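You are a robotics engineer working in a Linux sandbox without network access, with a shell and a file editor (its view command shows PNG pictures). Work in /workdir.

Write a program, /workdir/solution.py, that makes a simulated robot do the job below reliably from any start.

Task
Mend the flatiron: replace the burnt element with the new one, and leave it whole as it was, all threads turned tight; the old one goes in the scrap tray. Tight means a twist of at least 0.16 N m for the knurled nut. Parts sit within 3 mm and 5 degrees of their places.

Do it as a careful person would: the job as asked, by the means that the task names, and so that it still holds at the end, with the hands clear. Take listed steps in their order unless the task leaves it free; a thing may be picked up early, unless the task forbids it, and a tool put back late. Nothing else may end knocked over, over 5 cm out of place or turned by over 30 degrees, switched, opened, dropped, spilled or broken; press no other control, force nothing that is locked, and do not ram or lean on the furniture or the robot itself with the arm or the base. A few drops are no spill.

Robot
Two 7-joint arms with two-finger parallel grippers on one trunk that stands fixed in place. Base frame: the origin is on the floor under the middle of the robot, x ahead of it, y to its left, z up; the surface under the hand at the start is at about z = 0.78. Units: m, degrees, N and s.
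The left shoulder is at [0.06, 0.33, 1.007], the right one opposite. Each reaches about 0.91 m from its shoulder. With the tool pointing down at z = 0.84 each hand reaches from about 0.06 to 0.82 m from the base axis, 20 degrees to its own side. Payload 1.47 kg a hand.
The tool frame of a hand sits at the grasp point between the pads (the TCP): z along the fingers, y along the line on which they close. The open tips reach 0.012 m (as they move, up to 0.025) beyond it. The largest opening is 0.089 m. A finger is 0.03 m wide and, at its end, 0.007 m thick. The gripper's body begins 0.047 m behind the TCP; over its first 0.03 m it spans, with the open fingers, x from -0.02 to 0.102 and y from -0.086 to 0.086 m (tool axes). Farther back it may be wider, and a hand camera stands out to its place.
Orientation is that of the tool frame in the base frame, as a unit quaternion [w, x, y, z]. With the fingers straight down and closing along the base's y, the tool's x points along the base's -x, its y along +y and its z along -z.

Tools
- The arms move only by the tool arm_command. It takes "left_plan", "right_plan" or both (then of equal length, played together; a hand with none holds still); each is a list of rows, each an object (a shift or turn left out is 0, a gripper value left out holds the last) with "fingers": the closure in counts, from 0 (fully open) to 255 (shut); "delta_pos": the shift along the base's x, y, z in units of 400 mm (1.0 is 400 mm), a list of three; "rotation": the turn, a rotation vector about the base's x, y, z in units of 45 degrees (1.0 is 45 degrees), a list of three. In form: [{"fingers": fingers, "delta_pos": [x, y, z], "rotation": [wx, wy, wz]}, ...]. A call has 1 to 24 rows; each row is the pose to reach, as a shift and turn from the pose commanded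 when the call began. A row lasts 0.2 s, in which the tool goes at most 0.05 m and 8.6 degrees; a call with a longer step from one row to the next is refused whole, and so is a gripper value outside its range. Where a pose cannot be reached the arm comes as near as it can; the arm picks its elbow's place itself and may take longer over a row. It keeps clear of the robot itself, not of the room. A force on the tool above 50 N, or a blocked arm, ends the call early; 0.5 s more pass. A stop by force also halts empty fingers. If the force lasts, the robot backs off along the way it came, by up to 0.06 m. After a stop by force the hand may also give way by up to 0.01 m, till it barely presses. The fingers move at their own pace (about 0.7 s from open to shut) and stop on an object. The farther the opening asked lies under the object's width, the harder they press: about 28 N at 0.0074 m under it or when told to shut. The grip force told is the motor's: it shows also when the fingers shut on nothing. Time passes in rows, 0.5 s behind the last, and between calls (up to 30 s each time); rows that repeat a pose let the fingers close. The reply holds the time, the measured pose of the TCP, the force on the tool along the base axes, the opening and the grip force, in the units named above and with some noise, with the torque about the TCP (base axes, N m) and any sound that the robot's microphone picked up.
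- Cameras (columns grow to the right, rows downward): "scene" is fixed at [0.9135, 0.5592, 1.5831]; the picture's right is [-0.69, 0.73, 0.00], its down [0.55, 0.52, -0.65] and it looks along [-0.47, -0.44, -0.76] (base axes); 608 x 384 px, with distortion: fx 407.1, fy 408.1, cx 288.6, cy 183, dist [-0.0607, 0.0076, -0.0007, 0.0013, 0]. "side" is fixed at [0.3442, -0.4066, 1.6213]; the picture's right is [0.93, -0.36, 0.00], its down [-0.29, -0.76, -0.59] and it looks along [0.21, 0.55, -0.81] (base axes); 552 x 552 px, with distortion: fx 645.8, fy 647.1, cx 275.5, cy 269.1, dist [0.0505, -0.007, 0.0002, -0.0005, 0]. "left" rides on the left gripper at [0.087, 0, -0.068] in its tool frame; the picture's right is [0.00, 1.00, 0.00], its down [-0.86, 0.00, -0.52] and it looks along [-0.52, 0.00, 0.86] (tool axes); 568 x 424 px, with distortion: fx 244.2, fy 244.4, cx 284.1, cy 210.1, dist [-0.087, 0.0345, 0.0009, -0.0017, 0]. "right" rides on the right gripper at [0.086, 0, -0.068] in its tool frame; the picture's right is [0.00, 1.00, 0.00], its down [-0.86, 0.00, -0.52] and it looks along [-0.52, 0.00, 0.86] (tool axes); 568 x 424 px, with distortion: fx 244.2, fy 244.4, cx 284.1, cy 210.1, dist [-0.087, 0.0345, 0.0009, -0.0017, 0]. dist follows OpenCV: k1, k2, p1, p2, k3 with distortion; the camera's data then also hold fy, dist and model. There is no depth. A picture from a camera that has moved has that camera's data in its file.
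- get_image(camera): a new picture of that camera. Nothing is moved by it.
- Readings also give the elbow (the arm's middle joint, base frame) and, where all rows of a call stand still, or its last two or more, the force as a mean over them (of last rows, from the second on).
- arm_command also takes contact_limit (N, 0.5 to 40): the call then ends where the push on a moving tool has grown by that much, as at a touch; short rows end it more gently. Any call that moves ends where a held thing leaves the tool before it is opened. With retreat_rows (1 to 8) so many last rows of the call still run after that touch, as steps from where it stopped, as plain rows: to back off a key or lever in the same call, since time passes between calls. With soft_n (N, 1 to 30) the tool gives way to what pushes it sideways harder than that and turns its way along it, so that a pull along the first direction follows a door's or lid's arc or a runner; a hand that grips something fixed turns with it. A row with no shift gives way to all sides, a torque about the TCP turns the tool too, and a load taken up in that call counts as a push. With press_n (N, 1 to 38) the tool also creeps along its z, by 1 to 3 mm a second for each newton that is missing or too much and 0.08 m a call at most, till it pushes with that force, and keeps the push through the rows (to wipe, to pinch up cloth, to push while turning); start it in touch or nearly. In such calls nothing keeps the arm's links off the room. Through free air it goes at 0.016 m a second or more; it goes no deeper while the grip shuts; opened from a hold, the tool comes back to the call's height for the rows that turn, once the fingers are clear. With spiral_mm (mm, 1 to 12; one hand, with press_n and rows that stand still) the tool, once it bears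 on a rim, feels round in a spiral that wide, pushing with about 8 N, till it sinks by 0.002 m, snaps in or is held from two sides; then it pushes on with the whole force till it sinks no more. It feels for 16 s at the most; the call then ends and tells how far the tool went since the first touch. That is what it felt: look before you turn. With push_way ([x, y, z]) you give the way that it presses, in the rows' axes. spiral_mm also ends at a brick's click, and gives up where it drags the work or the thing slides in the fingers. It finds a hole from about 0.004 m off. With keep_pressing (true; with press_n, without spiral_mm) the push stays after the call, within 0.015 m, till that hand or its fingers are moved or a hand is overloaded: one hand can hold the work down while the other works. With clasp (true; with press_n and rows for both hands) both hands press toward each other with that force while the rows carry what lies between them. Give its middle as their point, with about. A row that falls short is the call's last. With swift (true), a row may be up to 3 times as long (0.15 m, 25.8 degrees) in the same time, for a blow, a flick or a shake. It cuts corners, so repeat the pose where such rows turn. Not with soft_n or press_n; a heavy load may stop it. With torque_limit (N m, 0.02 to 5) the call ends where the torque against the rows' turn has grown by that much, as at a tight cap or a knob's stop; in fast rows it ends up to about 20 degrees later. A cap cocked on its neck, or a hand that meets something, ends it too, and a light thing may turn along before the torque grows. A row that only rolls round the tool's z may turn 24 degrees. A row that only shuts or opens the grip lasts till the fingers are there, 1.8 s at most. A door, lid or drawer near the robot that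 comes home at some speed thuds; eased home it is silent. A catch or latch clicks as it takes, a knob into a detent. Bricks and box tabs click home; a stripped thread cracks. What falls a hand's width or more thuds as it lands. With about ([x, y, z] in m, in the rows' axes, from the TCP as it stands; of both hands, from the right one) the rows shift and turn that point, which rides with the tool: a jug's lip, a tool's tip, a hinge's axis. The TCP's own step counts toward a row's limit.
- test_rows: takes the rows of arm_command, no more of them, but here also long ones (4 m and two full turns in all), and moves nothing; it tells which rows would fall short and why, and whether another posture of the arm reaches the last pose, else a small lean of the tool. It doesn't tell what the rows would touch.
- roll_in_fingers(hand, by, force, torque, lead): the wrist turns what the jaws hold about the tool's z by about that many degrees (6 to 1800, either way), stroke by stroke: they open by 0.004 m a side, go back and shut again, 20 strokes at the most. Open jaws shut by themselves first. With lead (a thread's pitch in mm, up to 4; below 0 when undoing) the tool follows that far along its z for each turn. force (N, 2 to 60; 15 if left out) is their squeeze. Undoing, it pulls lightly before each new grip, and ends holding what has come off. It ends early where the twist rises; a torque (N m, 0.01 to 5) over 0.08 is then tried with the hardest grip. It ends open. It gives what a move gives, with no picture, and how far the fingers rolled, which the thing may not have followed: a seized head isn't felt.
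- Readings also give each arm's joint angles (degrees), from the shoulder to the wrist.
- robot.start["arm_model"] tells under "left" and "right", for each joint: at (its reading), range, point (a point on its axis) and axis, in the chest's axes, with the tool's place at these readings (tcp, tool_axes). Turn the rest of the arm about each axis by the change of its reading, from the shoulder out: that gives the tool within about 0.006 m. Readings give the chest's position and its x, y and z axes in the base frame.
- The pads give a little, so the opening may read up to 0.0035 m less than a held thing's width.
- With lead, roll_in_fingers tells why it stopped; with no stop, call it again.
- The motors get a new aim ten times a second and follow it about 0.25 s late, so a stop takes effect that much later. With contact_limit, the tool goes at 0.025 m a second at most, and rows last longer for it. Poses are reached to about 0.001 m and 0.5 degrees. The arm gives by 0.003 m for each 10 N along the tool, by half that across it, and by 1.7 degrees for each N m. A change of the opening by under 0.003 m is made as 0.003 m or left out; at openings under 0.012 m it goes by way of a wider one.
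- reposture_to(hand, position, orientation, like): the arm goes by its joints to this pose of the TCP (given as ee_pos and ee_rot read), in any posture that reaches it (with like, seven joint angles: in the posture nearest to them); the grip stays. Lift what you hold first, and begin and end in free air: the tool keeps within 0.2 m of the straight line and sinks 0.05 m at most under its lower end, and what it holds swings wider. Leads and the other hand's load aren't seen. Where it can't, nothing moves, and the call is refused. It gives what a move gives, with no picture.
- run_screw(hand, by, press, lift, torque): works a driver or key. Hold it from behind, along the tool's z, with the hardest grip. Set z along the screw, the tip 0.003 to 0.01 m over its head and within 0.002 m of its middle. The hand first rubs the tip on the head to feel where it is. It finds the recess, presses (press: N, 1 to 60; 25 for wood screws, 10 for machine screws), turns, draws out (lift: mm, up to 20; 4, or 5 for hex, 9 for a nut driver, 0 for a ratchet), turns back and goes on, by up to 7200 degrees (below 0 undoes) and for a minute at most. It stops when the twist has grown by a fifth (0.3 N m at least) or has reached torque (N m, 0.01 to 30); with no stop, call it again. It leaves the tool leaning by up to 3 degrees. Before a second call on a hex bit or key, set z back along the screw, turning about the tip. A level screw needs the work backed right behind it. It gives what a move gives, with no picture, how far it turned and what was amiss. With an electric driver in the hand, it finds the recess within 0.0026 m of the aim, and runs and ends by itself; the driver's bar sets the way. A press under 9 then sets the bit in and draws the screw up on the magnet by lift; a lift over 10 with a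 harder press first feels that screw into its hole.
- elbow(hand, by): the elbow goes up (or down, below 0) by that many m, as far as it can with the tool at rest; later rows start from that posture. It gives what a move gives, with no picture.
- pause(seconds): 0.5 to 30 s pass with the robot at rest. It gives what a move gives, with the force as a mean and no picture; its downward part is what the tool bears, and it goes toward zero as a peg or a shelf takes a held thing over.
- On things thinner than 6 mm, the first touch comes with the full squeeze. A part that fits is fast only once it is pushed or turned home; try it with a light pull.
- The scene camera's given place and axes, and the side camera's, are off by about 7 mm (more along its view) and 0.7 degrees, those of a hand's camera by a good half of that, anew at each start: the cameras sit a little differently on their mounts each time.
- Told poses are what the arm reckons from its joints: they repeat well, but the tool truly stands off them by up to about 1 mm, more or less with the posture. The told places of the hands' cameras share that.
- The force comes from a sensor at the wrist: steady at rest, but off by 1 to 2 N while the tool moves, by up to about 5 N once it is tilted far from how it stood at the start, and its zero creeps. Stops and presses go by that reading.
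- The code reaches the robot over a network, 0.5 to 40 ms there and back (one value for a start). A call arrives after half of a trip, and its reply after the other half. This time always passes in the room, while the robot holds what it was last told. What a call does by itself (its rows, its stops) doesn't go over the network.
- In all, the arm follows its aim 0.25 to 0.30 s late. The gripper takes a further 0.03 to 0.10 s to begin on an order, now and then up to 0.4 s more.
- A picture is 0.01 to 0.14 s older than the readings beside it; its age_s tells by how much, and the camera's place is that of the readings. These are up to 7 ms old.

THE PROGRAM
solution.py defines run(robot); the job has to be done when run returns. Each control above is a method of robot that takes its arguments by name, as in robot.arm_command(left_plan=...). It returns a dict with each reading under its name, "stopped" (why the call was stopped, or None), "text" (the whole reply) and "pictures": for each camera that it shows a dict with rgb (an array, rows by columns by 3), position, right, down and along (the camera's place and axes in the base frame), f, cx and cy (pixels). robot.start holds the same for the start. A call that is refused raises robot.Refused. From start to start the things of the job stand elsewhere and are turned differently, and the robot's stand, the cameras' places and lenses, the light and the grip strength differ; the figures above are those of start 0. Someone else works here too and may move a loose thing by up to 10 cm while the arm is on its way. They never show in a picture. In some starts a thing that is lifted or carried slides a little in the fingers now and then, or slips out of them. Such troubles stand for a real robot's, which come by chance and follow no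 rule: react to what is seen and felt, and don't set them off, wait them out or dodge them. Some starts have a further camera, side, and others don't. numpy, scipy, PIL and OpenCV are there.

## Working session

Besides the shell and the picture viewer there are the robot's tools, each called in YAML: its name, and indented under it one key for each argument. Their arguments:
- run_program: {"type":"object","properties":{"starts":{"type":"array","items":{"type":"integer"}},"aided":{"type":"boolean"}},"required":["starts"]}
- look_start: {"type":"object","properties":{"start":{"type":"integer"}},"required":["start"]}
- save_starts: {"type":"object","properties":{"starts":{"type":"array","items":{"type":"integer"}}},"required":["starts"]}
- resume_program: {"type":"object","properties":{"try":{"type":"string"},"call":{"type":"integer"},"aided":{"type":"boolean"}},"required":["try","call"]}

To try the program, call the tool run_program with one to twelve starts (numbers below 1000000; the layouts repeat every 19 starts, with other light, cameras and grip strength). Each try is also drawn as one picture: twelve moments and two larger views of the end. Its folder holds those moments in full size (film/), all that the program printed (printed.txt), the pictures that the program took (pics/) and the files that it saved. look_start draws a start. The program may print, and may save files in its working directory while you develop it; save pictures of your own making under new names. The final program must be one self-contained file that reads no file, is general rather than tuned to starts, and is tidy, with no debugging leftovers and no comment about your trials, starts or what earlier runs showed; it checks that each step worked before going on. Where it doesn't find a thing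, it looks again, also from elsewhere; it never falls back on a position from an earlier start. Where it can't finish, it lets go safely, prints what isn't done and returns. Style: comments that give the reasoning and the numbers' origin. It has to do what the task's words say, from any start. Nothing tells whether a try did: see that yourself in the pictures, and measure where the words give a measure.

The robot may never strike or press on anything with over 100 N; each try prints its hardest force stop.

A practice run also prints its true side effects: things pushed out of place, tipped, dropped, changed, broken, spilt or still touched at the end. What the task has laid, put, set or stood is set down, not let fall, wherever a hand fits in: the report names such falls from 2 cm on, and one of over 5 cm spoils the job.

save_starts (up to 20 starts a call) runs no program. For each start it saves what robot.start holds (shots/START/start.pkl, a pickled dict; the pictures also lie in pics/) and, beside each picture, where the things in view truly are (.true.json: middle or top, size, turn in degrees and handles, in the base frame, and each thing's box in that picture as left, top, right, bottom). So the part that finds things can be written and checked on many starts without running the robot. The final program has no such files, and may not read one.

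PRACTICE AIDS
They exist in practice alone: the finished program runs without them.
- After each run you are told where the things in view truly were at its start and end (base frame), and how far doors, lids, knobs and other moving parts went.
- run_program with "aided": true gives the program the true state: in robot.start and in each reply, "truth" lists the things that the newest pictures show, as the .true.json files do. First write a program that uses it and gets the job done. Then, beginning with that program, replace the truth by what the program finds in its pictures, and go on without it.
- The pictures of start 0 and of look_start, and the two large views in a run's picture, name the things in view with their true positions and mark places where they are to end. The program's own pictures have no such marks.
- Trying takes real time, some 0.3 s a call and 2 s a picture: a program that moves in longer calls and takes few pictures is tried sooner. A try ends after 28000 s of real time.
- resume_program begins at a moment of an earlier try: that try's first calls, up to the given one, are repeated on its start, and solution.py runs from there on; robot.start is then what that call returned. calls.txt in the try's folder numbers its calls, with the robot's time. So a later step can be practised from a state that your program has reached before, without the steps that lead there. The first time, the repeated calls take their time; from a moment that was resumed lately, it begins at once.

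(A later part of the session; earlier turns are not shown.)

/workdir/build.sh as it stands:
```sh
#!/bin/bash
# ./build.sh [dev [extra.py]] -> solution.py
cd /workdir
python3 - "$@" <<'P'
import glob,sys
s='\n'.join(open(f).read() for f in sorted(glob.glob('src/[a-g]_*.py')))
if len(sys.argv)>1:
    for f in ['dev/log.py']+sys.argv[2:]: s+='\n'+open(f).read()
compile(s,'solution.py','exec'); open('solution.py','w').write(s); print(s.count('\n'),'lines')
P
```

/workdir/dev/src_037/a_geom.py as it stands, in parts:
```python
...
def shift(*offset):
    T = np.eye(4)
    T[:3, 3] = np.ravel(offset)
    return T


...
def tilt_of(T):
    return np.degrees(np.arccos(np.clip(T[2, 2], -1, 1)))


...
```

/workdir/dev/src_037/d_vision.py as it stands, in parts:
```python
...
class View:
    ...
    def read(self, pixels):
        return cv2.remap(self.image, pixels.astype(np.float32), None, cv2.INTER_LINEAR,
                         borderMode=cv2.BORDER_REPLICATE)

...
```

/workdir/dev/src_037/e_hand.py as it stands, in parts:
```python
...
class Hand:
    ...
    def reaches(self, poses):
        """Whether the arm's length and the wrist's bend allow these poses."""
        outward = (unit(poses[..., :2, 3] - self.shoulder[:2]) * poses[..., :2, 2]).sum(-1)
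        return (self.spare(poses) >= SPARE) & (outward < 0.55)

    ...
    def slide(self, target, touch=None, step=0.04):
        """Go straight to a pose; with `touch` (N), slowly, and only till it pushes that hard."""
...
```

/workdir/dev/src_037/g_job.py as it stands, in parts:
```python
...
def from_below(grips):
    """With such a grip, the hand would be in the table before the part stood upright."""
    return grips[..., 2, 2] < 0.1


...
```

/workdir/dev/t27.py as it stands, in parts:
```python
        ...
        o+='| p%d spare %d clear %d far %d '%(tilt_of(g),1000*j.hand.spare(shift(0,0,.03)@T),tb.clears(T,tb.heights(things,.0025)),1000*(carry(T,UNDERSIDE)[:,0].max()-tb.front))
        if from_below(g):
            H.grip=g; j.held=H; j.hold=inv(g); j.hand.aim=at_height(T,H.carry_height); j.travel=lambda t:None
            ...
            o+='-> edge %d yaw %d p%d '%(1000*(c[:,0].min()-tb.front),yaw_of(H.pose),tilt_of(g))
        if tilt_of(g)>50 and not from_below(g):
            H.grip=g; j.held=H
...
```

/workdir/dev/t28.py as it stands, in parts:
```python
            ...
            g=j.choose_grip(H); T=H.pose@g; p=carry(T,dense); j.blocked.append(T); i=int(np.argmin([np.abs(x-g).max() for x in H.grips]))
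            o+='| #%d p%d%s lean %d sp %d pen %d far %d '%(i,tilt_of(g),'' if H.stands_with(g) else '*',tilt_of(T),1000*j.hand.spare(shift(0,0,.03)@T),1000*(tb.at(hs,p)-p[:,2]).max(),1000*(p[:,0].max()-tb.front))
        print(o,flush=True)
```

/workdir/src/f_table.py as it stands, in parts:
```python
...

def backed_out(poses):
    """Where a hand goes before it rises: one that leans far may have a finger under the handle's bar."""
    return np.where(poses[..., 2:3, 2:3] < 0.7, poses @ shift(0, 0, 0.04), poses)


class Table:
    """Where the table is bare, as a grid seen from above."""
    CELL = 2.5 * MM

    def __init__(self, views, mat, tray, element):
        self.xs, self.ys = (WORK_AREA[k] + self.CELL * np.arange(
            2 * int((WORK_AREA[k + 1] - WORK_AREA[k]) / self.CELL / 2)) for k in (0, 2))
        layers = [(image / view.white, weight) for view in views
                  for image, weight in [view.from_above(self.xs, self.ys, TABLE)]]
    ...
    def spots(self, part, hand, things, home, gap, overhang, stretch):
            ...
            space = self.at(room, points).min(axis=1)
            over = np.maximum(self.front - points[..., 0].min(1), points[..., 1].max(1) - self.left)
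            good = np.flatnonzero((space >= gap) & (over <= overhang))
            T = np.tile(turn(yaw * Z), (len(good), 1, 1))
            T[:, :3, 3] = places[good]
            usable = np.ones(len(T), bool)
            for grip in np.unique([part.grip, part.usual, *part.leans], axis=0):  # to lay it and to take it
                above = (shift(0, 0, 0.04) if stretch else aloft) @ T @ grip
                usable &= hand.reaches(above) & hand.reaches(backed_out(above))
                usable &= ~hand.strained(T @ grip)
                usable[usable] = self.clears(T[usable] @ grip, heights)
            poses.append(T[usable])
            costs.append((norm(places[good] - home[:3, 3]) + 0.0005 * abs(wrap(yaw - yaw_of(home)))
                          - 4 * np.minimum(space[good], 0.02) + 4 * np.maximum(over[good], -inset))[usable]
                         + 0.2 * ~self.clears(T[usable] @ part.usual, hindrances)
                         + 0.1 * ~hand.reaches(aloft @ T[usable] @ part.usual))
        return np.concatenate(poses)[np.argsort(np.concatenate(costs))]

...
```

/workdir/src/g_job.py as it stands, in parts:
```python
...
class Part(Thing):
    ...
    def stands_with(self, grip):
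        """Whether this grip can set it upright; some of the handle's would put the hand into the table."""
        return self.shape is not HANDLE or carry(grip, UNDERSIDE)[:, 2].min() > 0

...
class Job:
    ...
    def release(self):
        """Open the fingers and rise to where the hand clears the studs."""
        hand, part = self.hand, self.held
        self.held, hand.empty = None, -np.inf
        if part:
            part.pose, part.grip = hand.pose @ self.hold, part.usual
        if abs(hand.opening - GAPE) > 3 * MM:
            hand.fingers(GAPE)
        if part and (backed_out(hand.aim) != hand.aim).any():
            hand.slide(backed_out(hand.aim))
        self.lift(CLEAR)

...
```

```bash
cd /workdir && python3 - <<'P'
p='src/f_table.py'; s=open(p).read()
old="""                usable &= hand.reaches(above) & hand.reaches(backed_out(above))
"""
new="""                usable &= hand.reaches(above) & hand.reaches(above @ BACK_OUT if tilt_of(grip) > FAR_LEAN else above)
"""
new="""                usable &= hand.reaches(above)
                if tilt_of(grip) > FAR_LEAN:
                    usable &= hand.reaches(above @ BACK_OUT)
"""
assert old in s; s=s.replace(old,new)
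a=s.index("def backed_out"); b=s.index("class Table:")
s=s[:a].rstrip('\n')+"\n# A hand that leans far may have a finger under the handle's bar, so it backs out before it rises.\nFAR_LEAN, BACK_OUT = 45, shift(0, 0, 0.04)\n\n\n"+s[b:]
open(p,'w').write(s)
p='src/g_job.py'; s=open(p).read()
old="""        if part and (backed_out(hand.aim) != hand.aim).any():
            hand.slide(backed_out(hand.aim))
"""
new="""        if part and tilt_of(hand.aim) > FAR_LEAN:
            hand.slide(hand.aim @ BACK_OUT)
"""
assert old in s; s=s.replace(old,new)
open(p,'w').write(s)
s=open('dev/t27.py').read().replace('if from_below(g):','if not H.stands_with(g):').replace('not from_below(g)','H.stands_with(g)')
open('dev/t27.py','w').write(s)
P
./build.sh; sed -n 15,26p src/f_table.py; (timeout 280 python3 dev/t27.py 0 1 2 3 4 5 6 7 8 > v/t27a.txt 2>&1 &) ; timeout 280 python3 dev/t27.py 9 10 11 12 13 14 15 16 17 18 > v/t27b.txt 2>&1; sleep 3; cat v/t27a.txt v/t27b.txt
```

```text
1692 lines
    return np.stack(np.meshgrid(xs, ys, [z]), -1).reshape(-1, 3) * MM


# The hand's underside, half open: finger tips, knuckles, body, camera; and the wrist, for a lean.
UNDERSIDE = np.r_[lattice(-13, 13, -38, 38, -23), lattice(-22, 22, -60, 60, 8), lattice(-22, 22, -80, 80, 40),
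                  lattice(30, 105, -40, 40, 45), lattice(115, 115, -40, 40, 75),
                  np.concatenate([level(disc(0, 0, 46, 12), z) for z in range(77, 260, 35)]) * MM]
# A hand that leans far may have a finger under the handle's bar, so it backs out before it rises.
FAR_LEAN, BACK_OUT = 45, shift(0, 0, 0.04)


class Table:
L 0 edge [94, 214, 244, -11, -12] | onto  | p125 spare 215 clear 1 far 337 -> edge 11 yaw -160 p59 up edge 42 
L 1 edge [212, 84, 34, 2, 9] | p59 spare 110 clear 1 far 50 up edge 39 | onto  
L 2 edge [124, 192, 85, 8, 13] | onto  | onto  
L 3 edge [209, 239, 92, 3, 0] | p90 spare 153 clear 1 far 194 -> edge 14 yaw -90 p59 up edge 47 | onto  
L 4 edge [182, 112, 227, -20, -11] | onto  | p125 spare 153 clear 1 far 320 -> edge 3 yaw -90 p70 up edge 8 
L 5 edge [174, 107, 180, 17, 1] | onto  | p125 spare 109 clear 1 far 347 -> edge 14 yaw -69 p70 up edge 47 
L 6 edge [52, 14, 87, 1, 0] | onto  | p125 spare -60 clear 1 far 309 -> edge 15 yaw -90 p70 up NONE 
L 7 edge [122, 129, 186, 15, 3] | onto  | p125 spare 120 clear 1 far 331 -> edge 25 yaw -90 p59 up edge 11 
L 8 edge [234, 204, 120, 17, -11] | onto  | p70 spare 23 clear 1 far 339 up edge 17 
L 9 edge [209, 217, 198, 14, 8] | onto  | p90 spare 53 clear 1 far 336 -> edge 19 yaw 80 p59 up edge 14 
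L10 edge [34, 14, 80, -26, -17] | onto  | p70 spare -21 clear 1 far 299 up NONE 
L11 edge [97, 239, 194, 7, 177] | onto  | p90 spare 63 clear 1 far 289 -> edge 19 yaw -69 p59 up edge 29 
L12 edge [217, 224, 247, 0, 0] | onto  | p125 spare 152 clear 1 far 340 -> edge 30 yaw -90 p59 up edge 37 
L13 edge [214, 109, 244, -3, -1] | onto  | p125 spare 110 clear 1 far 337 -> edge 12 yaw 90 p59 up edge 33 
L14 edge [112, 172, 239, -14, 21] | onto  | p125 spare 181 clear 1 far 332 -> edge 9 yaw 180 p59 up edge 29 
L15 edge [214, 214, 14, 4, -5] | p59 spare 188 clear 1 far 30 up edge 27 | onto  
L16 edge [204, 92, 210, -9, -4] | onto  | p125 spare 227 clear 1 far 309 -> edge 18 yaw -90 p70 up edge 8 
L17 edge [87, 169, 90, -6, -14] | onto  | onto  
L18 edge [197, 189, 210, -5, -4] | onto  | p125 spare 164 clear 1 far 309 -> edge 25 yaw -90 p59 up edge 222 
```

```bash
cd /workdir && ./build.sh && cp solution.py dev/solution_039.py && rm -rf dev/src_039 && cp -r src dev/src_039 && python3 -m pyflakes solution.py 2>&1 | head; awk 'length>120' solution.py | head
```

```text
1692 lines
python3.13: No module named pyflakes
```

run_program:
  starts: [2058,2059,2060,2061,2062,2063,2064,2065,2066,2067,2068,2069]

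```text
start 2058: the program ran to its end; ended at 980 s after 482 calls; force stops 0; side effects: none; picture: runs/039_start2058/film.png
truly, at the start (base frame, m): flatiron base middle [0.712, 0.124, 0.843], turned -100.0 degrees; new element middle [0.737, 0.375, 0.804], turned -126.0 degrees; chrome hood middle [0.712, 0.124, 0.812], turned -100.0 degrees; red flatiron handle middle [0.715, 0.143, 0.853], turned -100.0 degrees; knurled nut middle [0.722, 0.183, 0.894], turned -100.0 degrees; knurled nut middle [0.705, 0.084, 0.894], turned -100.0 degrees; scrap top [0.741, -0.152, 0.784], turned -90.0 degrees
truly, at the end (base frame, m): flatiron base middle [0.694, 0.129, 0.843], turned -100.0 degrees; new element middle [0.694, 0.129, 0.8], turned -100.0 degrees; chrome hood middle [0.694, 0.128, 0.812], turned -100.0 degrees; red flatiron handle middle [0.698, 0.148, 0.853], turned -100.0 degrees; knurled nut middle [0.705, 0.187, 0.894], turned 67.0 degrees; knurled nut middle [0.687, 0.089, 0.894], turned 59.0 degrees; burnt element middle [0.743, -0.164, 0.792], turned -89.0 degrees; scrap top [0.741, -0.152, 0.784], turned -90.0 degrees
The flatiron is mended, and the burnt element is in the scrap tray.

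start 2059: the program ran to its end; ended at 947 s after 472 calls; force stops 0; side effects: none; picture: runs/039_start2059/film.png
truly, at the start (base frame, m): flatiron base middle [0.611, 0.102, 0.843], turned -74.0 degrees; new element middle [0.651, 0.438, 0.8], turned 149.0 degrees; chrome hood middle [0.611, 0.102, 0.812], turned -74.0 degrees; red flatiron handle middle [0.606, 0.12, 0.853], turned -74.0 degrees; knurled nut middle [0.595, 0.159, 0.894], turned -74.0 degrees; knurled nut middle [0.623, 0.063, 0.894], turned -74.0 degrees; scrap top [0.641, -0.238, 0.784], turned -85.0 degrees
truly, at the end (base frame, m): flatiron base middle [0.612, 0.102, 0.843], turned -74.0 degrees; new element middle [0.612, 0.103, 0.8], turned -74.0 degrees; chrome hood middle [0.613, 0.102, 0.812], turned -74.0 degrees; red flatiron handle middle [0.608, 0.121, 0.853], turned -74.0 degrees; knurled nut middle [0.596, 0.16, 0.894], turned -171.0 degrees; knurled nut middle [0.623, 0.063, 0.894], turned 133.0 degrees; burnt element middle [0.644, -0.255, 0.792], turned -85.0 degrees; scrap top [0.641, -0.238, 0.784], turned -85.0 degrees; element rest middle [0.7, 0.416, 0.788], turned -90.0 degrees
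truly, parts that move: large fibre router front antenna turns from 4 (shut) to 95 (open) degrees: 4.4 at the start, 4.4 to 4.4 on the way, 4.4 at the end
nut: the fingers did not get round it
The flatiron is mended, and the burnt element is in the scrap tray.

start 2060: the program ran to its end; ended at 930 s after 465 calls; force stops 0; side effects: none; picture: runs/039_start2060/film.png
truly, at the start (base frame, m): flatiron base middle [0.641, 0.2, 0.843], turned -99.0 degrees; new element middle [0.615, 0.516, 0.804], turned 161.0 degrees; chrome hood middle [0.641, 0.2, 0.812], turned -99.0 degrees; red flatiron handle middle [0.644, 0.218, 0.853], turned -99.0 degrees; knurled nut middle [0.65, 0.259, 0.894], turned -99.0 degrees; knurled nut middle [0.635, 0.16, 0.894], turned -99.0 degrees; scrap top [0.603, -0.07, 0.784], turned -89.0 degrees; grey silicone mat middle [0.641, 0.2, 0.782], turned -99.0 degrees
truly, at the end (base frame, m): flatiron base middle [0.64, 0.199, 0.843], turned -101.0 degrees; new element middle [0.64, 0.199, 0.8], turned -101.0 degrees; chrome hood middle [0.641, 0.199, 0.812], turned -101.0 degrees; red flatiron handle middle [0.644, 0.217, 0.853], turned -101.0 degrees; knurled nut middle [0.652, 0.257, 0.894], turned 67.0 degrees; knurled nut middle [0.632, 0.159, 0.894], turned 68.0 degrees; burnt element middle [0.603, -0.079, 0.792], turned -89.0 degrees; scrap top [0.603, -0.071, 0.784], turned -89.0 degrees; grey silicone mat middle [0.641, 0.2, 0.782], turned -99.0 degrees; element rest middle [0.665, 0.488, 0.788], turned -73.0 degrees
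truly, parts that move: bit case lid turns from 0 (shut) to 165 (open) degrees: -0 at the start, -0 to -0 on the way, -0 at the end
The flatiron is mended, and the burnt element is in the scrap tray.

start 2061: the program ran to its end; ended at 1011 s after 501 calls; force stops 0; side effects: none; picture: runs/039_start2061/film.png
truly, at the start (base frame, m): flatiron base middle [0.586, 0.191, 0.843], turned -70.0 degrees; new element middle [0.592, 0.486, 0.805], turned -62.0 degrees; chrome hood middle [0.586, 0.191, 0.812], turned -70.0 degrees; red flatiron handle middle [0.58, 0.209, 0.853], turned -70.0 degrees; knurled nut middle [0.566, 0.247, 0.894], turned -70.0 degrees; knurled nut middle [0.6, 0.153, 0.894], turned -70.0 degrees; scrap top [0.547, -0.097, 0.784], turned -88.0 degrees; grey silicone mat middle [0.586, 0.191, 0.782], turned -70.0 degrees; scrap tray middle [0.547, -0.097, 0.791], turned -88.0 degrees; element rest middle [0.633, 0.482, 0.788], turned -95.0 degrees
truly, at the end (base frame, m): flatiron base middle [0.587, 0.192, 0.843], turned -70.0 degrees; new element middle [0.587, 0.193, 0.8], turned -71.0 degrees; chrome hood middle [0.587, 0.193, 0.812], turned -70.0 degrees; red flatiron handle middle [0.581, 0.211, 0.853], turned -70.0 degrees; knurled nut middle [0.567, 0.248, 0.894], turned 122.0 degrees; knurled nut middle [0.6, 0.154, 0.894], turned 130.0 degrees; burnt element middle [0.548, -0.107, 0.792], turned -88.0 degrees; scrap top [0.547, -0.097, 0.784], turned -88.0 degrees; grey silicone mat middle [0.587, 0.191, 0.782], turned -70.0 degrees; element rest middle [0.633, 0.482, 0.788], turned -95.0 degrees
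truly, parts that move: large fibre router front antenna turns from 4 (shut) to 95 (open) degrees: 4.4 at the start, 4.4 to 4.4 on the way, 4.4 at the end; bit case lid turns from 0 (shut) to 165 (open) degrees: -0 at the start, -0 to -0 on the way, -0 at the end
hood: it slipped out of the fingers
new element: it slipped out of the fingers
The flatiron is mended, and the burnt element is in the scrap tray.

start 2062: the program ran to its end; ended at 1008 s after 494 calls; force stops 0; side effects: none; picture: runs/039_start2062/film.png
truly, at the start (base frame, m): flatiron base middle [0.707, 0.108, 0.843], turned -78.0 degrees; new element middle [0.697, 0.428, 0.804], turned 152.0 degrees; chrome hood middle [0.707, 0.108, 0.812], turned -78.0 degrees; red flatiron handle middle [0.703, 0.127, 0.853], turned -78.0 degrees; knurled nut middle [0.694, 0.167, 0.894], turned -78.0 degrees; knurled nut middle [0.715, 0.069, 0.894], turned -78.0 degrees; scrap top [0.746, -0.197, 0.784], turned -85.0 degrees
truly, at the end (base frame, m): flatiron base middle [0.681, 0.119, 0.843], turned -78.0 degrees; new element middle [0.681, 0.12, 0.8], turned -79.0 degrees; chrome hood middle [0.681, 0.119, 0.812], turned -78.0 degrees; red flatiron handle middle [0.677, 0.139, 0.853], turned -78.0 degrees; knurled nut middle [0.669, 0.178, 0.894], turned 108.0 degrees; knurled nut middle [0.689, 0.08, 0.894], turned 121.0 degrees; burnt element middle [0.75, -0.215, 0.792], turned -84.0 degrees; scrap top [0.746, -0.197, 0.784], turned -85.0 degrees
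The flatiron is mended, and the burnt element is in the scrap tray.

start 2063: the program ran to its end; ended at 933 s after 449 calls; force stops 0; side effects: none; picture: runs/039_start2063/film.png
truly, at the start (base frame, m): flatiron base middle [0.523, 0.102, 0.843], turned -93.0 degrees; new element middle [0.619, 0.405, 0.802], turned -171.0 degrees; chrome hood middle [0.523, 0.102, 0.812], turned -93.0 degrees; red flatiron handle middle [0.525, 0.121, 0.853], turned -93.0 degrees; knurled nut middle [0.527, 0.161, 0.894], turned -93.0 degrees; knurled nut middle [0.521, 0.062, 0.894], turned -93.0 degrees; scrap top [0.59, -0.216, 0.784], turned -80.0 degrees; scrap tray middle [0.59, -0.216, 0.791], turned -80.0 degrees; grey silicone mat middle [0.523, 0.102, 0.782], turned -93.0 degrees
truly, at the end (base frame, m): flatiron base middle [0.523, 0.103, 0.843], turned -94.0 degrees; new element middle [0.523, 0.103, 0.8], turned -94.0 degrees; chrome hood middle [0.523, 0.102, 0.812], turned -94.0 degrees; red flatiron handle middle [0.525, 0.122, 0.853], turned -94.0 degrees; knurled nut middle [0.527, 0.162, 0.894], turned 90.0 degrees; knurled nut middle [0.521, 0.062, 0.894], turned 96.0 degrees; burnt element middle [0.593, -0.23, 0.792], turned -80.0 degrees; scrap top [0.59, -0.216, 0.784], turned -80.0 degrees; element rest middle [0.628, 0.362, 0.788], turned -80.0 degrees; grey silicone mat middle [0.523, 0.102, 0.782], turned -93.0 degrees
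truly, parts that move: large fibre router front antenna turns from 4 (shut) to 95 (open) degrees: 4.4 at the start, 4.4 to 4.4 on the way, 4.4 at the end
The flatiron is mended, and the burnt element is in the scrap tray.

start 2064: the program ran to its end; ended at 903 s after 451 calls; force stops 0; side effects: none; picture: runs/039_start2064/film.png
truly, at the start (base frame, m): flatiron base middle [0.584, 0.15, 0.843], turned -97.0 degrees; new element middle [0.602, 0.522, 0.804], turned 59.0 degrees; chrome hood middle [0.584, 0.15, 0.812], turned -97.0 degrees; red flatiron handle middle [0.587, 0.169, 0.853], turned -97.0 degrees; knurled nut middle [0.592, 0.209, 0.894], turned -97.0 degrees; knurled nut middle [0.579, 0.11, 0.894], turned -97.0 degrees; scrap top [0.578, -0.128, 0.784], turned -90.0 degrees; scrap tray middle [0.578, -0.128, 0.791], turned -90.0 degrees; grey silicone mat middle [0.584, 0.15, 0.782], turned -97.0 degrees; element rest middle [0.619, 0.449, 0.788], turned -98.0 degrees
truly, at the end (base frame, m): flatiron base middle [0.584, 0.151, 0.843], turned -98.0 degrees; new element middle [0.584, 0.151, 0.8], turned -97.0 degrees; chrome hood middle [0.584, 0.15, 0.812], turned -98.0 degrees; red flatiron handle middle [0.587, 0.17, 0.853], turned -98.0 degrees; knurled nut middle [0.592, 0.21, 0.894], turned 71.0 degrees; knurled nut middle [0.578, 0.111, 0.894], turned 84.0 degrees; burnt element middle [0.579, -0.138, 0.792], turned -90.0 degrees; scrap top [0.578, -0.128, 0.784], turned -90.0 degrees; element rest middle [0.619, 0.449, 0.788], turned -98.0 degrees; grey silicone mat middle [0.585, 0.15, 0.782], turned -97.0 degrees
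truly, parts that move: bit case lid turns from 0 (shut) to 165 (open) degrees: -0 at the start, -0 to -0 on the way, -0 at the end; large fibre router front antenna turns from 4 (shut) to 95 (open) degrees: 4.4 at the start, 4.4 to 4.4 on the way, 4.4 at the end
The flatiron is mended, and the burnt element is in the scrap tray.

start 2065: the program ran to its end; ended at 1084 s after 531 calls; force stops 0; side effects: none; picture: runs/039_start2065/film.png
truly, at the start (base frame, m): flatiron base middle [0.59, 0.087, 0.843], turned -96.0 degrees; new element middle [0.565, 0.359, 0.802], turned 103.0 degrees; chrome hood middle [0.59, 0.087, 0.812], turned -96.0 degrees; red flatiron handle middle [0.592, 0.106, 0.853], turned -96.0 degrees; knurled nut middle [0.596, 0.146, 0.894], turned -96.0 degrees; knurled nut middle [0.586, 0.047, 0.894], turned -96.0 degrees; scrap top [0.572, -0.211, 0.784], turned -76.0 degrees; scrap tray middle [0.572, -0.211, 0.791], turned -76.0 degrees; grey silicone mat middle [0.59, 0.087, 0.782], turned -96.0 degrees
truly, at the end (base frame, m): flatiron base middle [0.59, 0.087, 0.843], turned -96.0 degrees; new element middle [0.59, 0.088, 0.8], turned -96.0 degrees; chrome hood middle [0.59, 0.087, 0.812], turned -96.0 degrees; red flatiron handle middle [0.593, 0.107, 0.853], turned -96.0 degrees; knurled nut middle [0.596, 0.147, 0.894], turned 96.0 degrees; knurled nut middle [0.585, 0.047, 0.894], turned -145.0 degrees; burnt element middle [0.575, -0.224, 0.792], turned -76.0 degrees; scrap top [0.572, -0.211, 0.784], turned -76.0 degrees; element rest middle [0.619, 0.357, 0.788], turned -80.0 degrees
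truly, parts that move: large fibre router front antenna turns from 4 (shut) to 95 (open) degrees: 4.4 at the start, 4.4 to 4.4 on the way, 4.4 at the end
nut: it slipped out of the fingers
nut: the fingers did not get round it
pressure plate: it slipped out of the fingers
nut: it slid past the thread, and has been turned over
The flatiron is mended, and the burnt element is in the scrap tray.

start 2066: the program ran to its end; ended at 912 s after 450 calls; force stops 0; side effects: none; picture: runs/039_start2066/film.png
truly, at the start (base frame, m): flatiron base middle [0.572, 0.194, 0.843], turned -93.0 degrees; new element middle [0.567, 0.517, 0.798], turned -154.0 degrees; chrome hood middle [0.572, 0.194, 0.812], turned -93.0 degrees; red flatiron handle middle [0.573, 0.213, 0.853], turned -93.0 degrees; knurled nut middle [0.575, 0.253, 0.894], turned -93.0 degrees; knurled nut middle [0.57, 0.153, 0.894], turned -93.0 degrees; scrap top [0.579, -0.135, 0.784], turned -92.0 degrees; grey silicone mat middle [0.572, 0.194, 0.782], turned -93.0 degrees; scrap tray middle [0.579, -0.135, 0.791], turned -92.0 degrees; element rest middle [0.66, 0.452, 0.788], turned -89.0 degrees
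truly, at the end (base frame, m): flatiron base middle [0.572, 0.194, 0.843], turned -93.0 degrees; new element middle [0.572, 0.195, 0.8], turned -94.0 degrees; chrome hood middle [0.572, 0.195, 0.812], turned -94.0 degrees; red flatiron handle middle [0.573, 0.214, 0.853], turned -93.0 degrees; knurled nut middle [0.575, 0.254, 0.894], turned 76.0 degrees; knurled nut middle [0.57, 0.154, 0.894], turned 84.0 degrees; burnt element middle [0.58, -0.145, 0.792], turned -92.0 degrees; scrap top [0.579, -0.135, 0.784], turned -92.0 degrees; grey silicone mat middle [0.572, 0.194, 0.782], turned -93.0 degrees; element rest middle [0.66, 0.452, 0.788], turned -89.0 degrees
truly, parts that move: large fibre router front antenna turns from 4 (shut) to 95 (open) degrees: 4.4 at the start, 4.4 to 4.4 on the way, 4.4 at the end
The flatiron is mended, and the burnt element is in the scrap tray.

start 2067: the program ran to its end; ended at 903 s after 442 calls; force stops 0; side effects: none; picture: runs/039_start2067/film.png
truly, at the start (base frame, m): flatiron base middle [0.663, 0.079, 0.843], turned -80.0 degrees; new element middle [0.663, 0.438, 0.804], turned 98.0 degrees; chrome hood middle [0.663, 0.079, 0.812], turned -80.0 degrees; red flatiron handle middle [0.66, 0.097, 0.853], turned -80.0 degrees; knurled nut middle [0.654, 0.137, 0.894], turned -80.0 degrees; knurled nut middle [0.67, 0.039, 0.894], turned -80.0 degrees; scrap top [0.652, -0.202, 0.784], turned -87.0 degrees; scrap tray middle [0.652, -0.202, 0.791], turned -87.0 degrees; grey silicone mat middle [0.664, 0.079, 0.782], turned -80.0 degrees
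truly, at the end (base frame, m): flatiron base middle [0.663, 0.08, 0.843], turned -81.0 degrees; new element middle [0.662, 0.081, 0.8], turned -81.0 degrees; chrome hood middle [0.663, 0.08, 0.812], turned -81.0 degrees; red flatiron handle middle [0.66, 0.099, 0.853], turned -81.0 degrees; knurled nut middle [0.653, 0.138, 0.894], turned 112.0 degrees; knurled nut middle [0.669, 0.04, 0.894], turned 120.0 degrees; burnt element middle [0.653, -0.218, 0.792], turned -87.0 degrees; scrap top [0.652, -0.203, 0.784], turned -87.0 degrees; element rest middle [0.715, 0.388, 0.788], turned -58.0 degrees
The flatiron is mended, and the burnt element is in the scrap tray.

start 2068: the program ran to its end; ended at 909 s after 443 calls; force stops 0; side effects: none; picture: runs/039_start2068/film.png
truly, at the start (base frame, m): flatiron base middle [0.503, 0.144, 0.843], turned -97.0 degrees; new element middle [0.556, 0.356, 0.802], turned -27.0 degrees; chrome hood middle [0.503, 0.144, 0.812], turned -97.0 degrees; red flatiron handle middle [0.505, 0.163, 0.853], turned -97.0 degrees; knurled nut middle [0.51, 0.203, 0.894], turned -97.0 degrees; knurled nut middle [0.498, 0.103, 0.894], turned -97.0 degrees; scrap top [0.517, -0.143, 0.784], turned -98.0 degrees; scrap tray middle [0.517, -0.143, 0.791], turned -98.0 degrees; grey silicone mat middle [0.503, 0.144, 0.782], turned -97.0 degrees
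truly, at the end (base frame, m): flatiron base middle [0.502, 0.144, 0.843], turned -97.0 degrees; new element middle [0.502, 0.145, 0.8], turned -96.0 degrees; chrome hood middle [0.503, 0.143, 0.812], turned -96.0 degrees; red flatiron handle middle [0.505, 0.164, 0.853], turned -97.0 degrees; knurled nut middle [0.509, 0.203, 0.894], turned 70.0 degrees; knurled nut middle [0.498, 0.104, 0.894], turned 87.0 degrees; burnt element middle [0.515, -0.152, 0.792], turned -98.0 degrees; scrap top [0.517, -0.143, 0.784], turned -98.0 degrees; element rest middle [0.581, 0.42, 0.788], turned -94.0 degrees; grey silicone mat middle [0.503, 0.144, 0.782], turned -97.0 degrees
truly, parts that move: bit case lid turns from 0 (shut) to 165 (open) degrees: -0 at the start, -0 to -0 on the way, -0 at the end
pressure plate: it slipped out of the fingers
The flatiron is mended, and the burnt element is in the scrap tray.

start 2069: the program ran to its end; ended at 1023 s after 481 calls; force stops 0; side effects: none; picture: runs/039_start2069/film.png
truly, at the start (base frame, m): flatiron base middle [0.683, 0.251, 0.843], turned -79.0 degrees; new element middle [0.683, 0.526, 0.803], turned 55.0 degrees; chrome hood middle [0.683, 0.251, 0.812], turned -79.0 degrees; red flatiron handle middle [0.679, 0.269, 0.853], turned -79.0 degrees; knurled nut middle [0.671, 0.309, 0.894], turned -79.0 degrees; knurled nut middle [0.691, 0.211, 0.894], turned -79.0 degrees; scrap top [0.631, -0.085, 0.784], turned -95.0 degrees; grey silicone mat middle [0.683, 0.251, 0.782], turned -79.0 degrees
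truly, at the end (base frame, m): flatiron base middle [0.682, 0.252, 0.843], turned -78.0 degrees; new element middle [0.681, 0.252, 0.8], turned -78.0 degrees; chrome hood middle [0.682, 0.251, 0.812], turned -78.0 degrees; red flatiron handle middle [0.677, 0.271, 0.853], turned -78.0 degrees; knurled nut middle [0.67, 0.31, 0.894], turned -108.0 degrees; knurled nut middle [0.69, 0.212, 0.894], turned 109.0 degrees; burnt element middle [0.63, -0.093, 0.792], turned -95.0 degrees; scrap top [0.631, -0.085, 0.784], turned -95.0 degrees; grey silicone mat middle [0.683, 0.251, 0.782], turned -79.0 degrees
nut: it slipped out of the fingers
handle: it slipped out of the fingers
The flatiron is mended, and the burnt element is in the scrap tray.
```

View /workdir/runs/039_start2069/film.png

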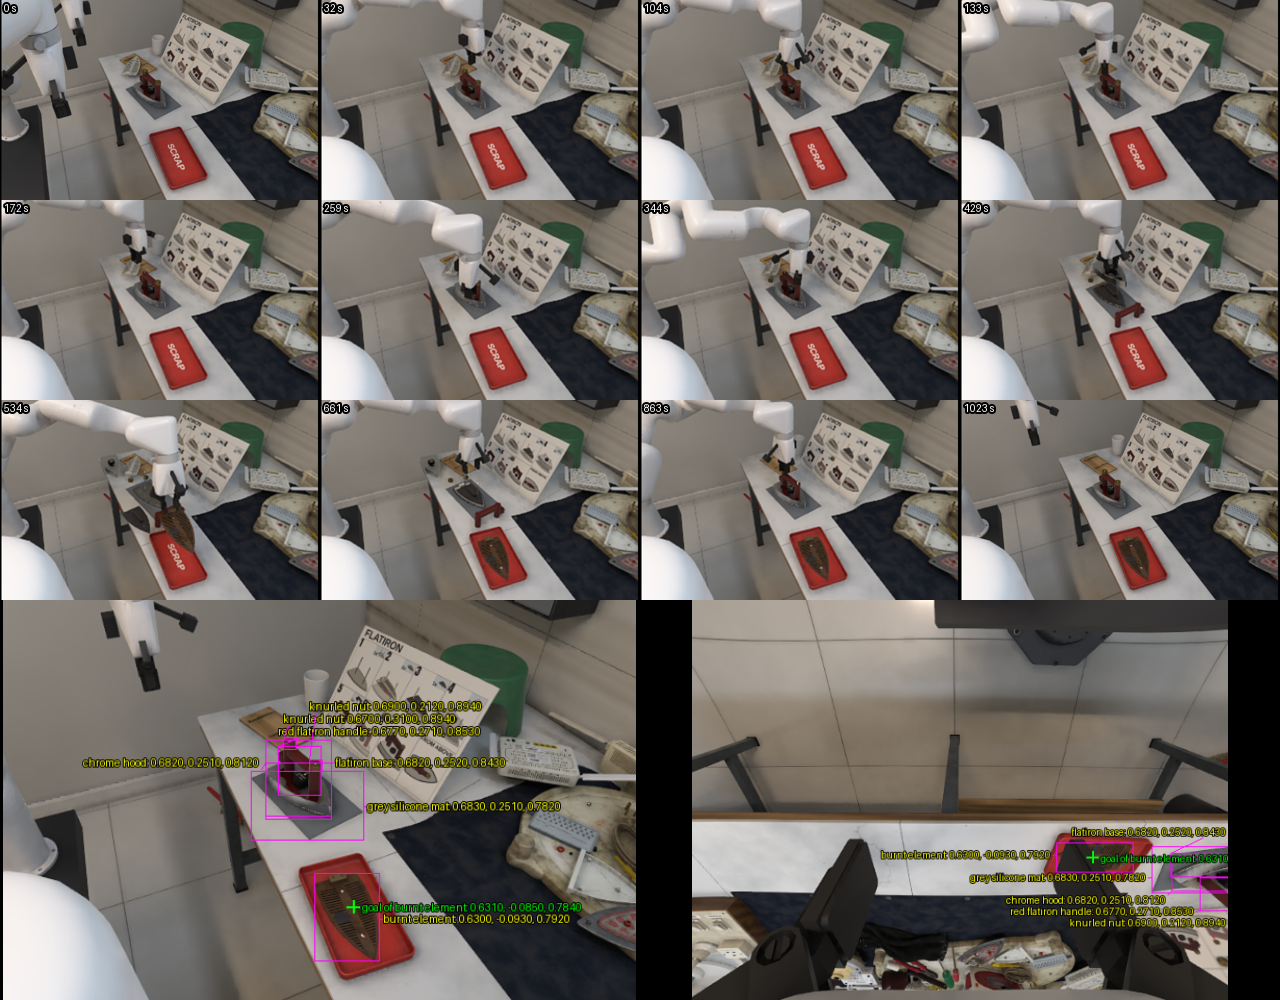

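View /workdir/runs/039_start2065/film.png

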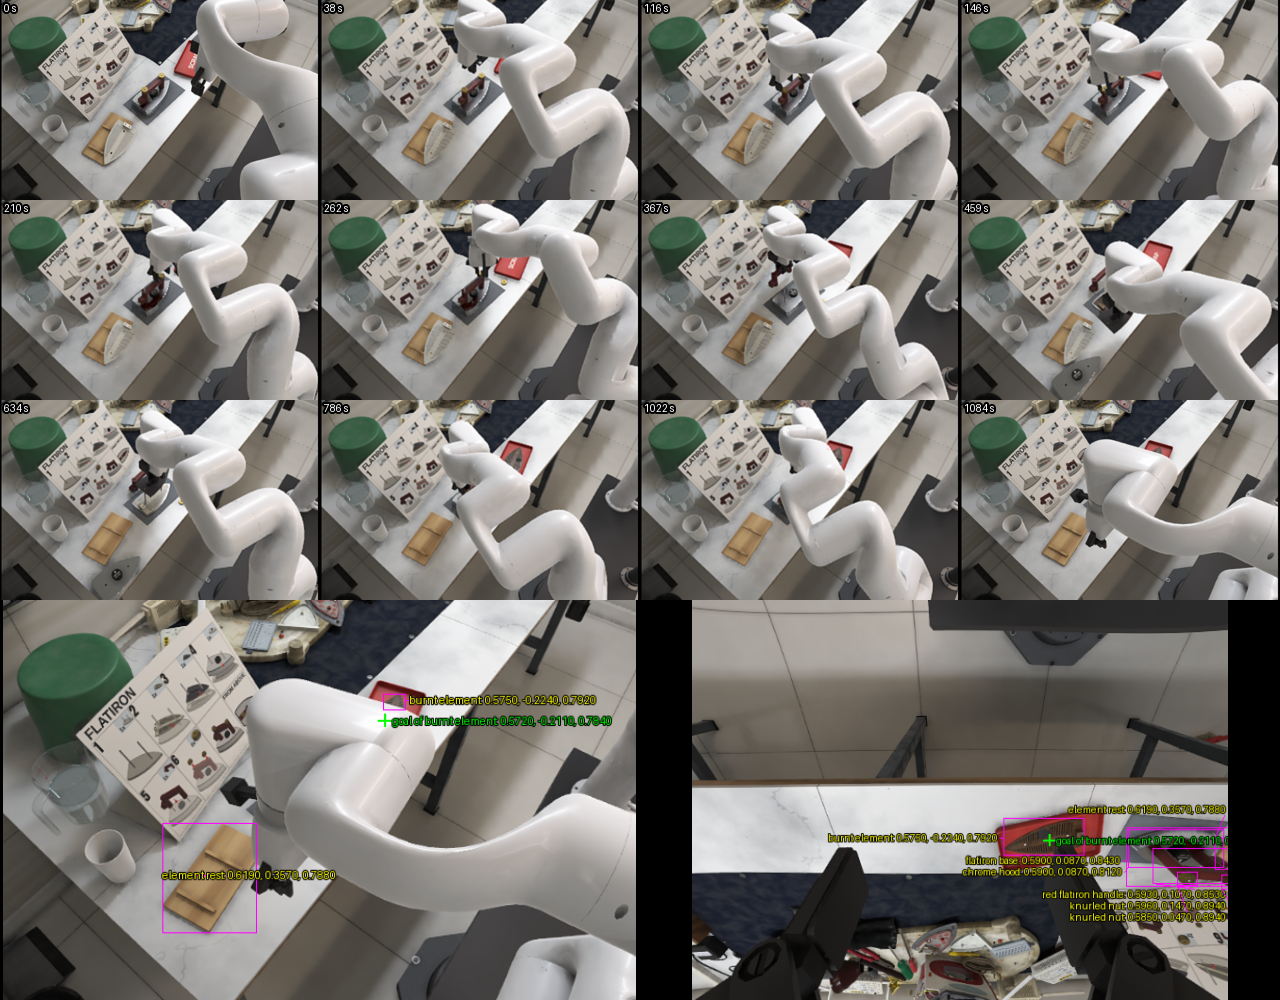

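```bash
cd /workdir; cat dev/sheet.py; ls runs/039_start2059 runs/039_start2059/pics | head -80; head -5 runs/039_start2059/calls.txt | cut -c1-300; cat runs/039_start2059/printed.txt
```

```text
import cv2,numpy as np,glob,sys
run,a,b=sys.argv[1],int(sys.argv[2]),int(sys.argv[3]); cols=int(sys.argv[4]) if len(sys.argv)>4 else 6; sc=3/cols
F=[f for f in sorted(glob.glob('/workdir/runs/%s/pics/*_left.png'%run)) if a<=int(f.split('/')[-1][:3])<=b]
ims=[]
for f in F:
    im=cv2.resize(cv2.imread(f),None,fx=sc,fy=sc,interpolation=cv2.INTER_AREA); cv2.putText(im,f.split('/')[-1][:3],(3,16),0,.55,(0,0,255),2); ims.append(im)
while len(ims)%cols: ims.append(ims[0]*0)
cv2.imwrite('/workdir/v/s.png',np.vstack([np.hstack(ims[i:i+cols]) for i in range(0,len(ims),cols)]))
runs/039_start2059:
calls.txt
film
film.png
pics
printed.txt
solution.py

runs/039_start2059/pics:
000_left.json
000_left.png
000_right.json
000_right.png
000_scene.json
000_scene.png
000_side.json
000_side.png
006_left.json
006_left.png
010_left.json
010_left.png
014_left.json
014_left.png
017_left.json
017_left.png
021_left.json
021_left.png
025_left.json
025_left.png
029_left.json
029_left.png
033_left.json
033_left.png
039_left.json
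039_left.png
042_left.json
042_left.png
073_left.json
073_left.png
084_left.json
084_left.png
090_left.json
090_left.png
119_left.json
119_left.png
130_left.json
130_left.png
135_left.json
135_left.png
142_left.json
142_left.png
153_left.json
153_left.png
158_left.json
158_left.png
167_left.json
167_left.png
178_left.json
178_left.png
183_left.json
183_left.png
193_left.json
193_left.png
203_left.json
203_left.png
207_left.json
207_left.png
212_left.json
212_left.png
224_left.json
224_left.png
236_left.json
236_left.png
240_left.json
240_left.png
244_left.json
244_left.png
249_left.json
249_left.png
260_left.json
1 2.5 s arm_command
2 4.0 s arm_command
3 10.6 s reposture_to
4 11.6 s pause
5 11.6 s get_image
nut: the fingers did not get round it
The flatiron is mended, and the burnt element is in the scrap tray.
```

```bash
cd /workdir && ls runs/039_start2059/pics/*_left.png | sed 's/.*\///' | tr '\n' ' '; python3 dev/sheet.py 039_start2059 315 480 4
```

```text
000_left.png 006_left.png 010_left.png 014_left.png 017_left.png 021_left.png 025_left.png 029_left.png 033_left.png 039_left.png 042_left.png 073_left.png 084_left.png 090_left.png 119_left.png 130_left.png 135_left.png 142_left.png 153_left.png 158_left.png 167_left.png 178_left.png 183_left.png 193_left.png 203_left.png 207_left.png 212_left.png 224_left.png 236_left.png 240_left.png 244_left.png 249_left.png 260_left.png 265_left.png 276_left.png 279_left.png 284_left.png 293_left.png 297_left.png 305_left.png 307_left.png 313_left.png 322_left.png 327_left.png 336_left.png 339_left.png 344_left.png 351_left.png 356_left.png 364_left.png 366_left.png 371_left.png 382_left.png 385_left.png 388_left.png 392_left.png 404_left.png 410_left.png 415_left.png 421_left.png 457_left.png 462_left.png 471_left.png 476_left.png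 482_left.png 
```

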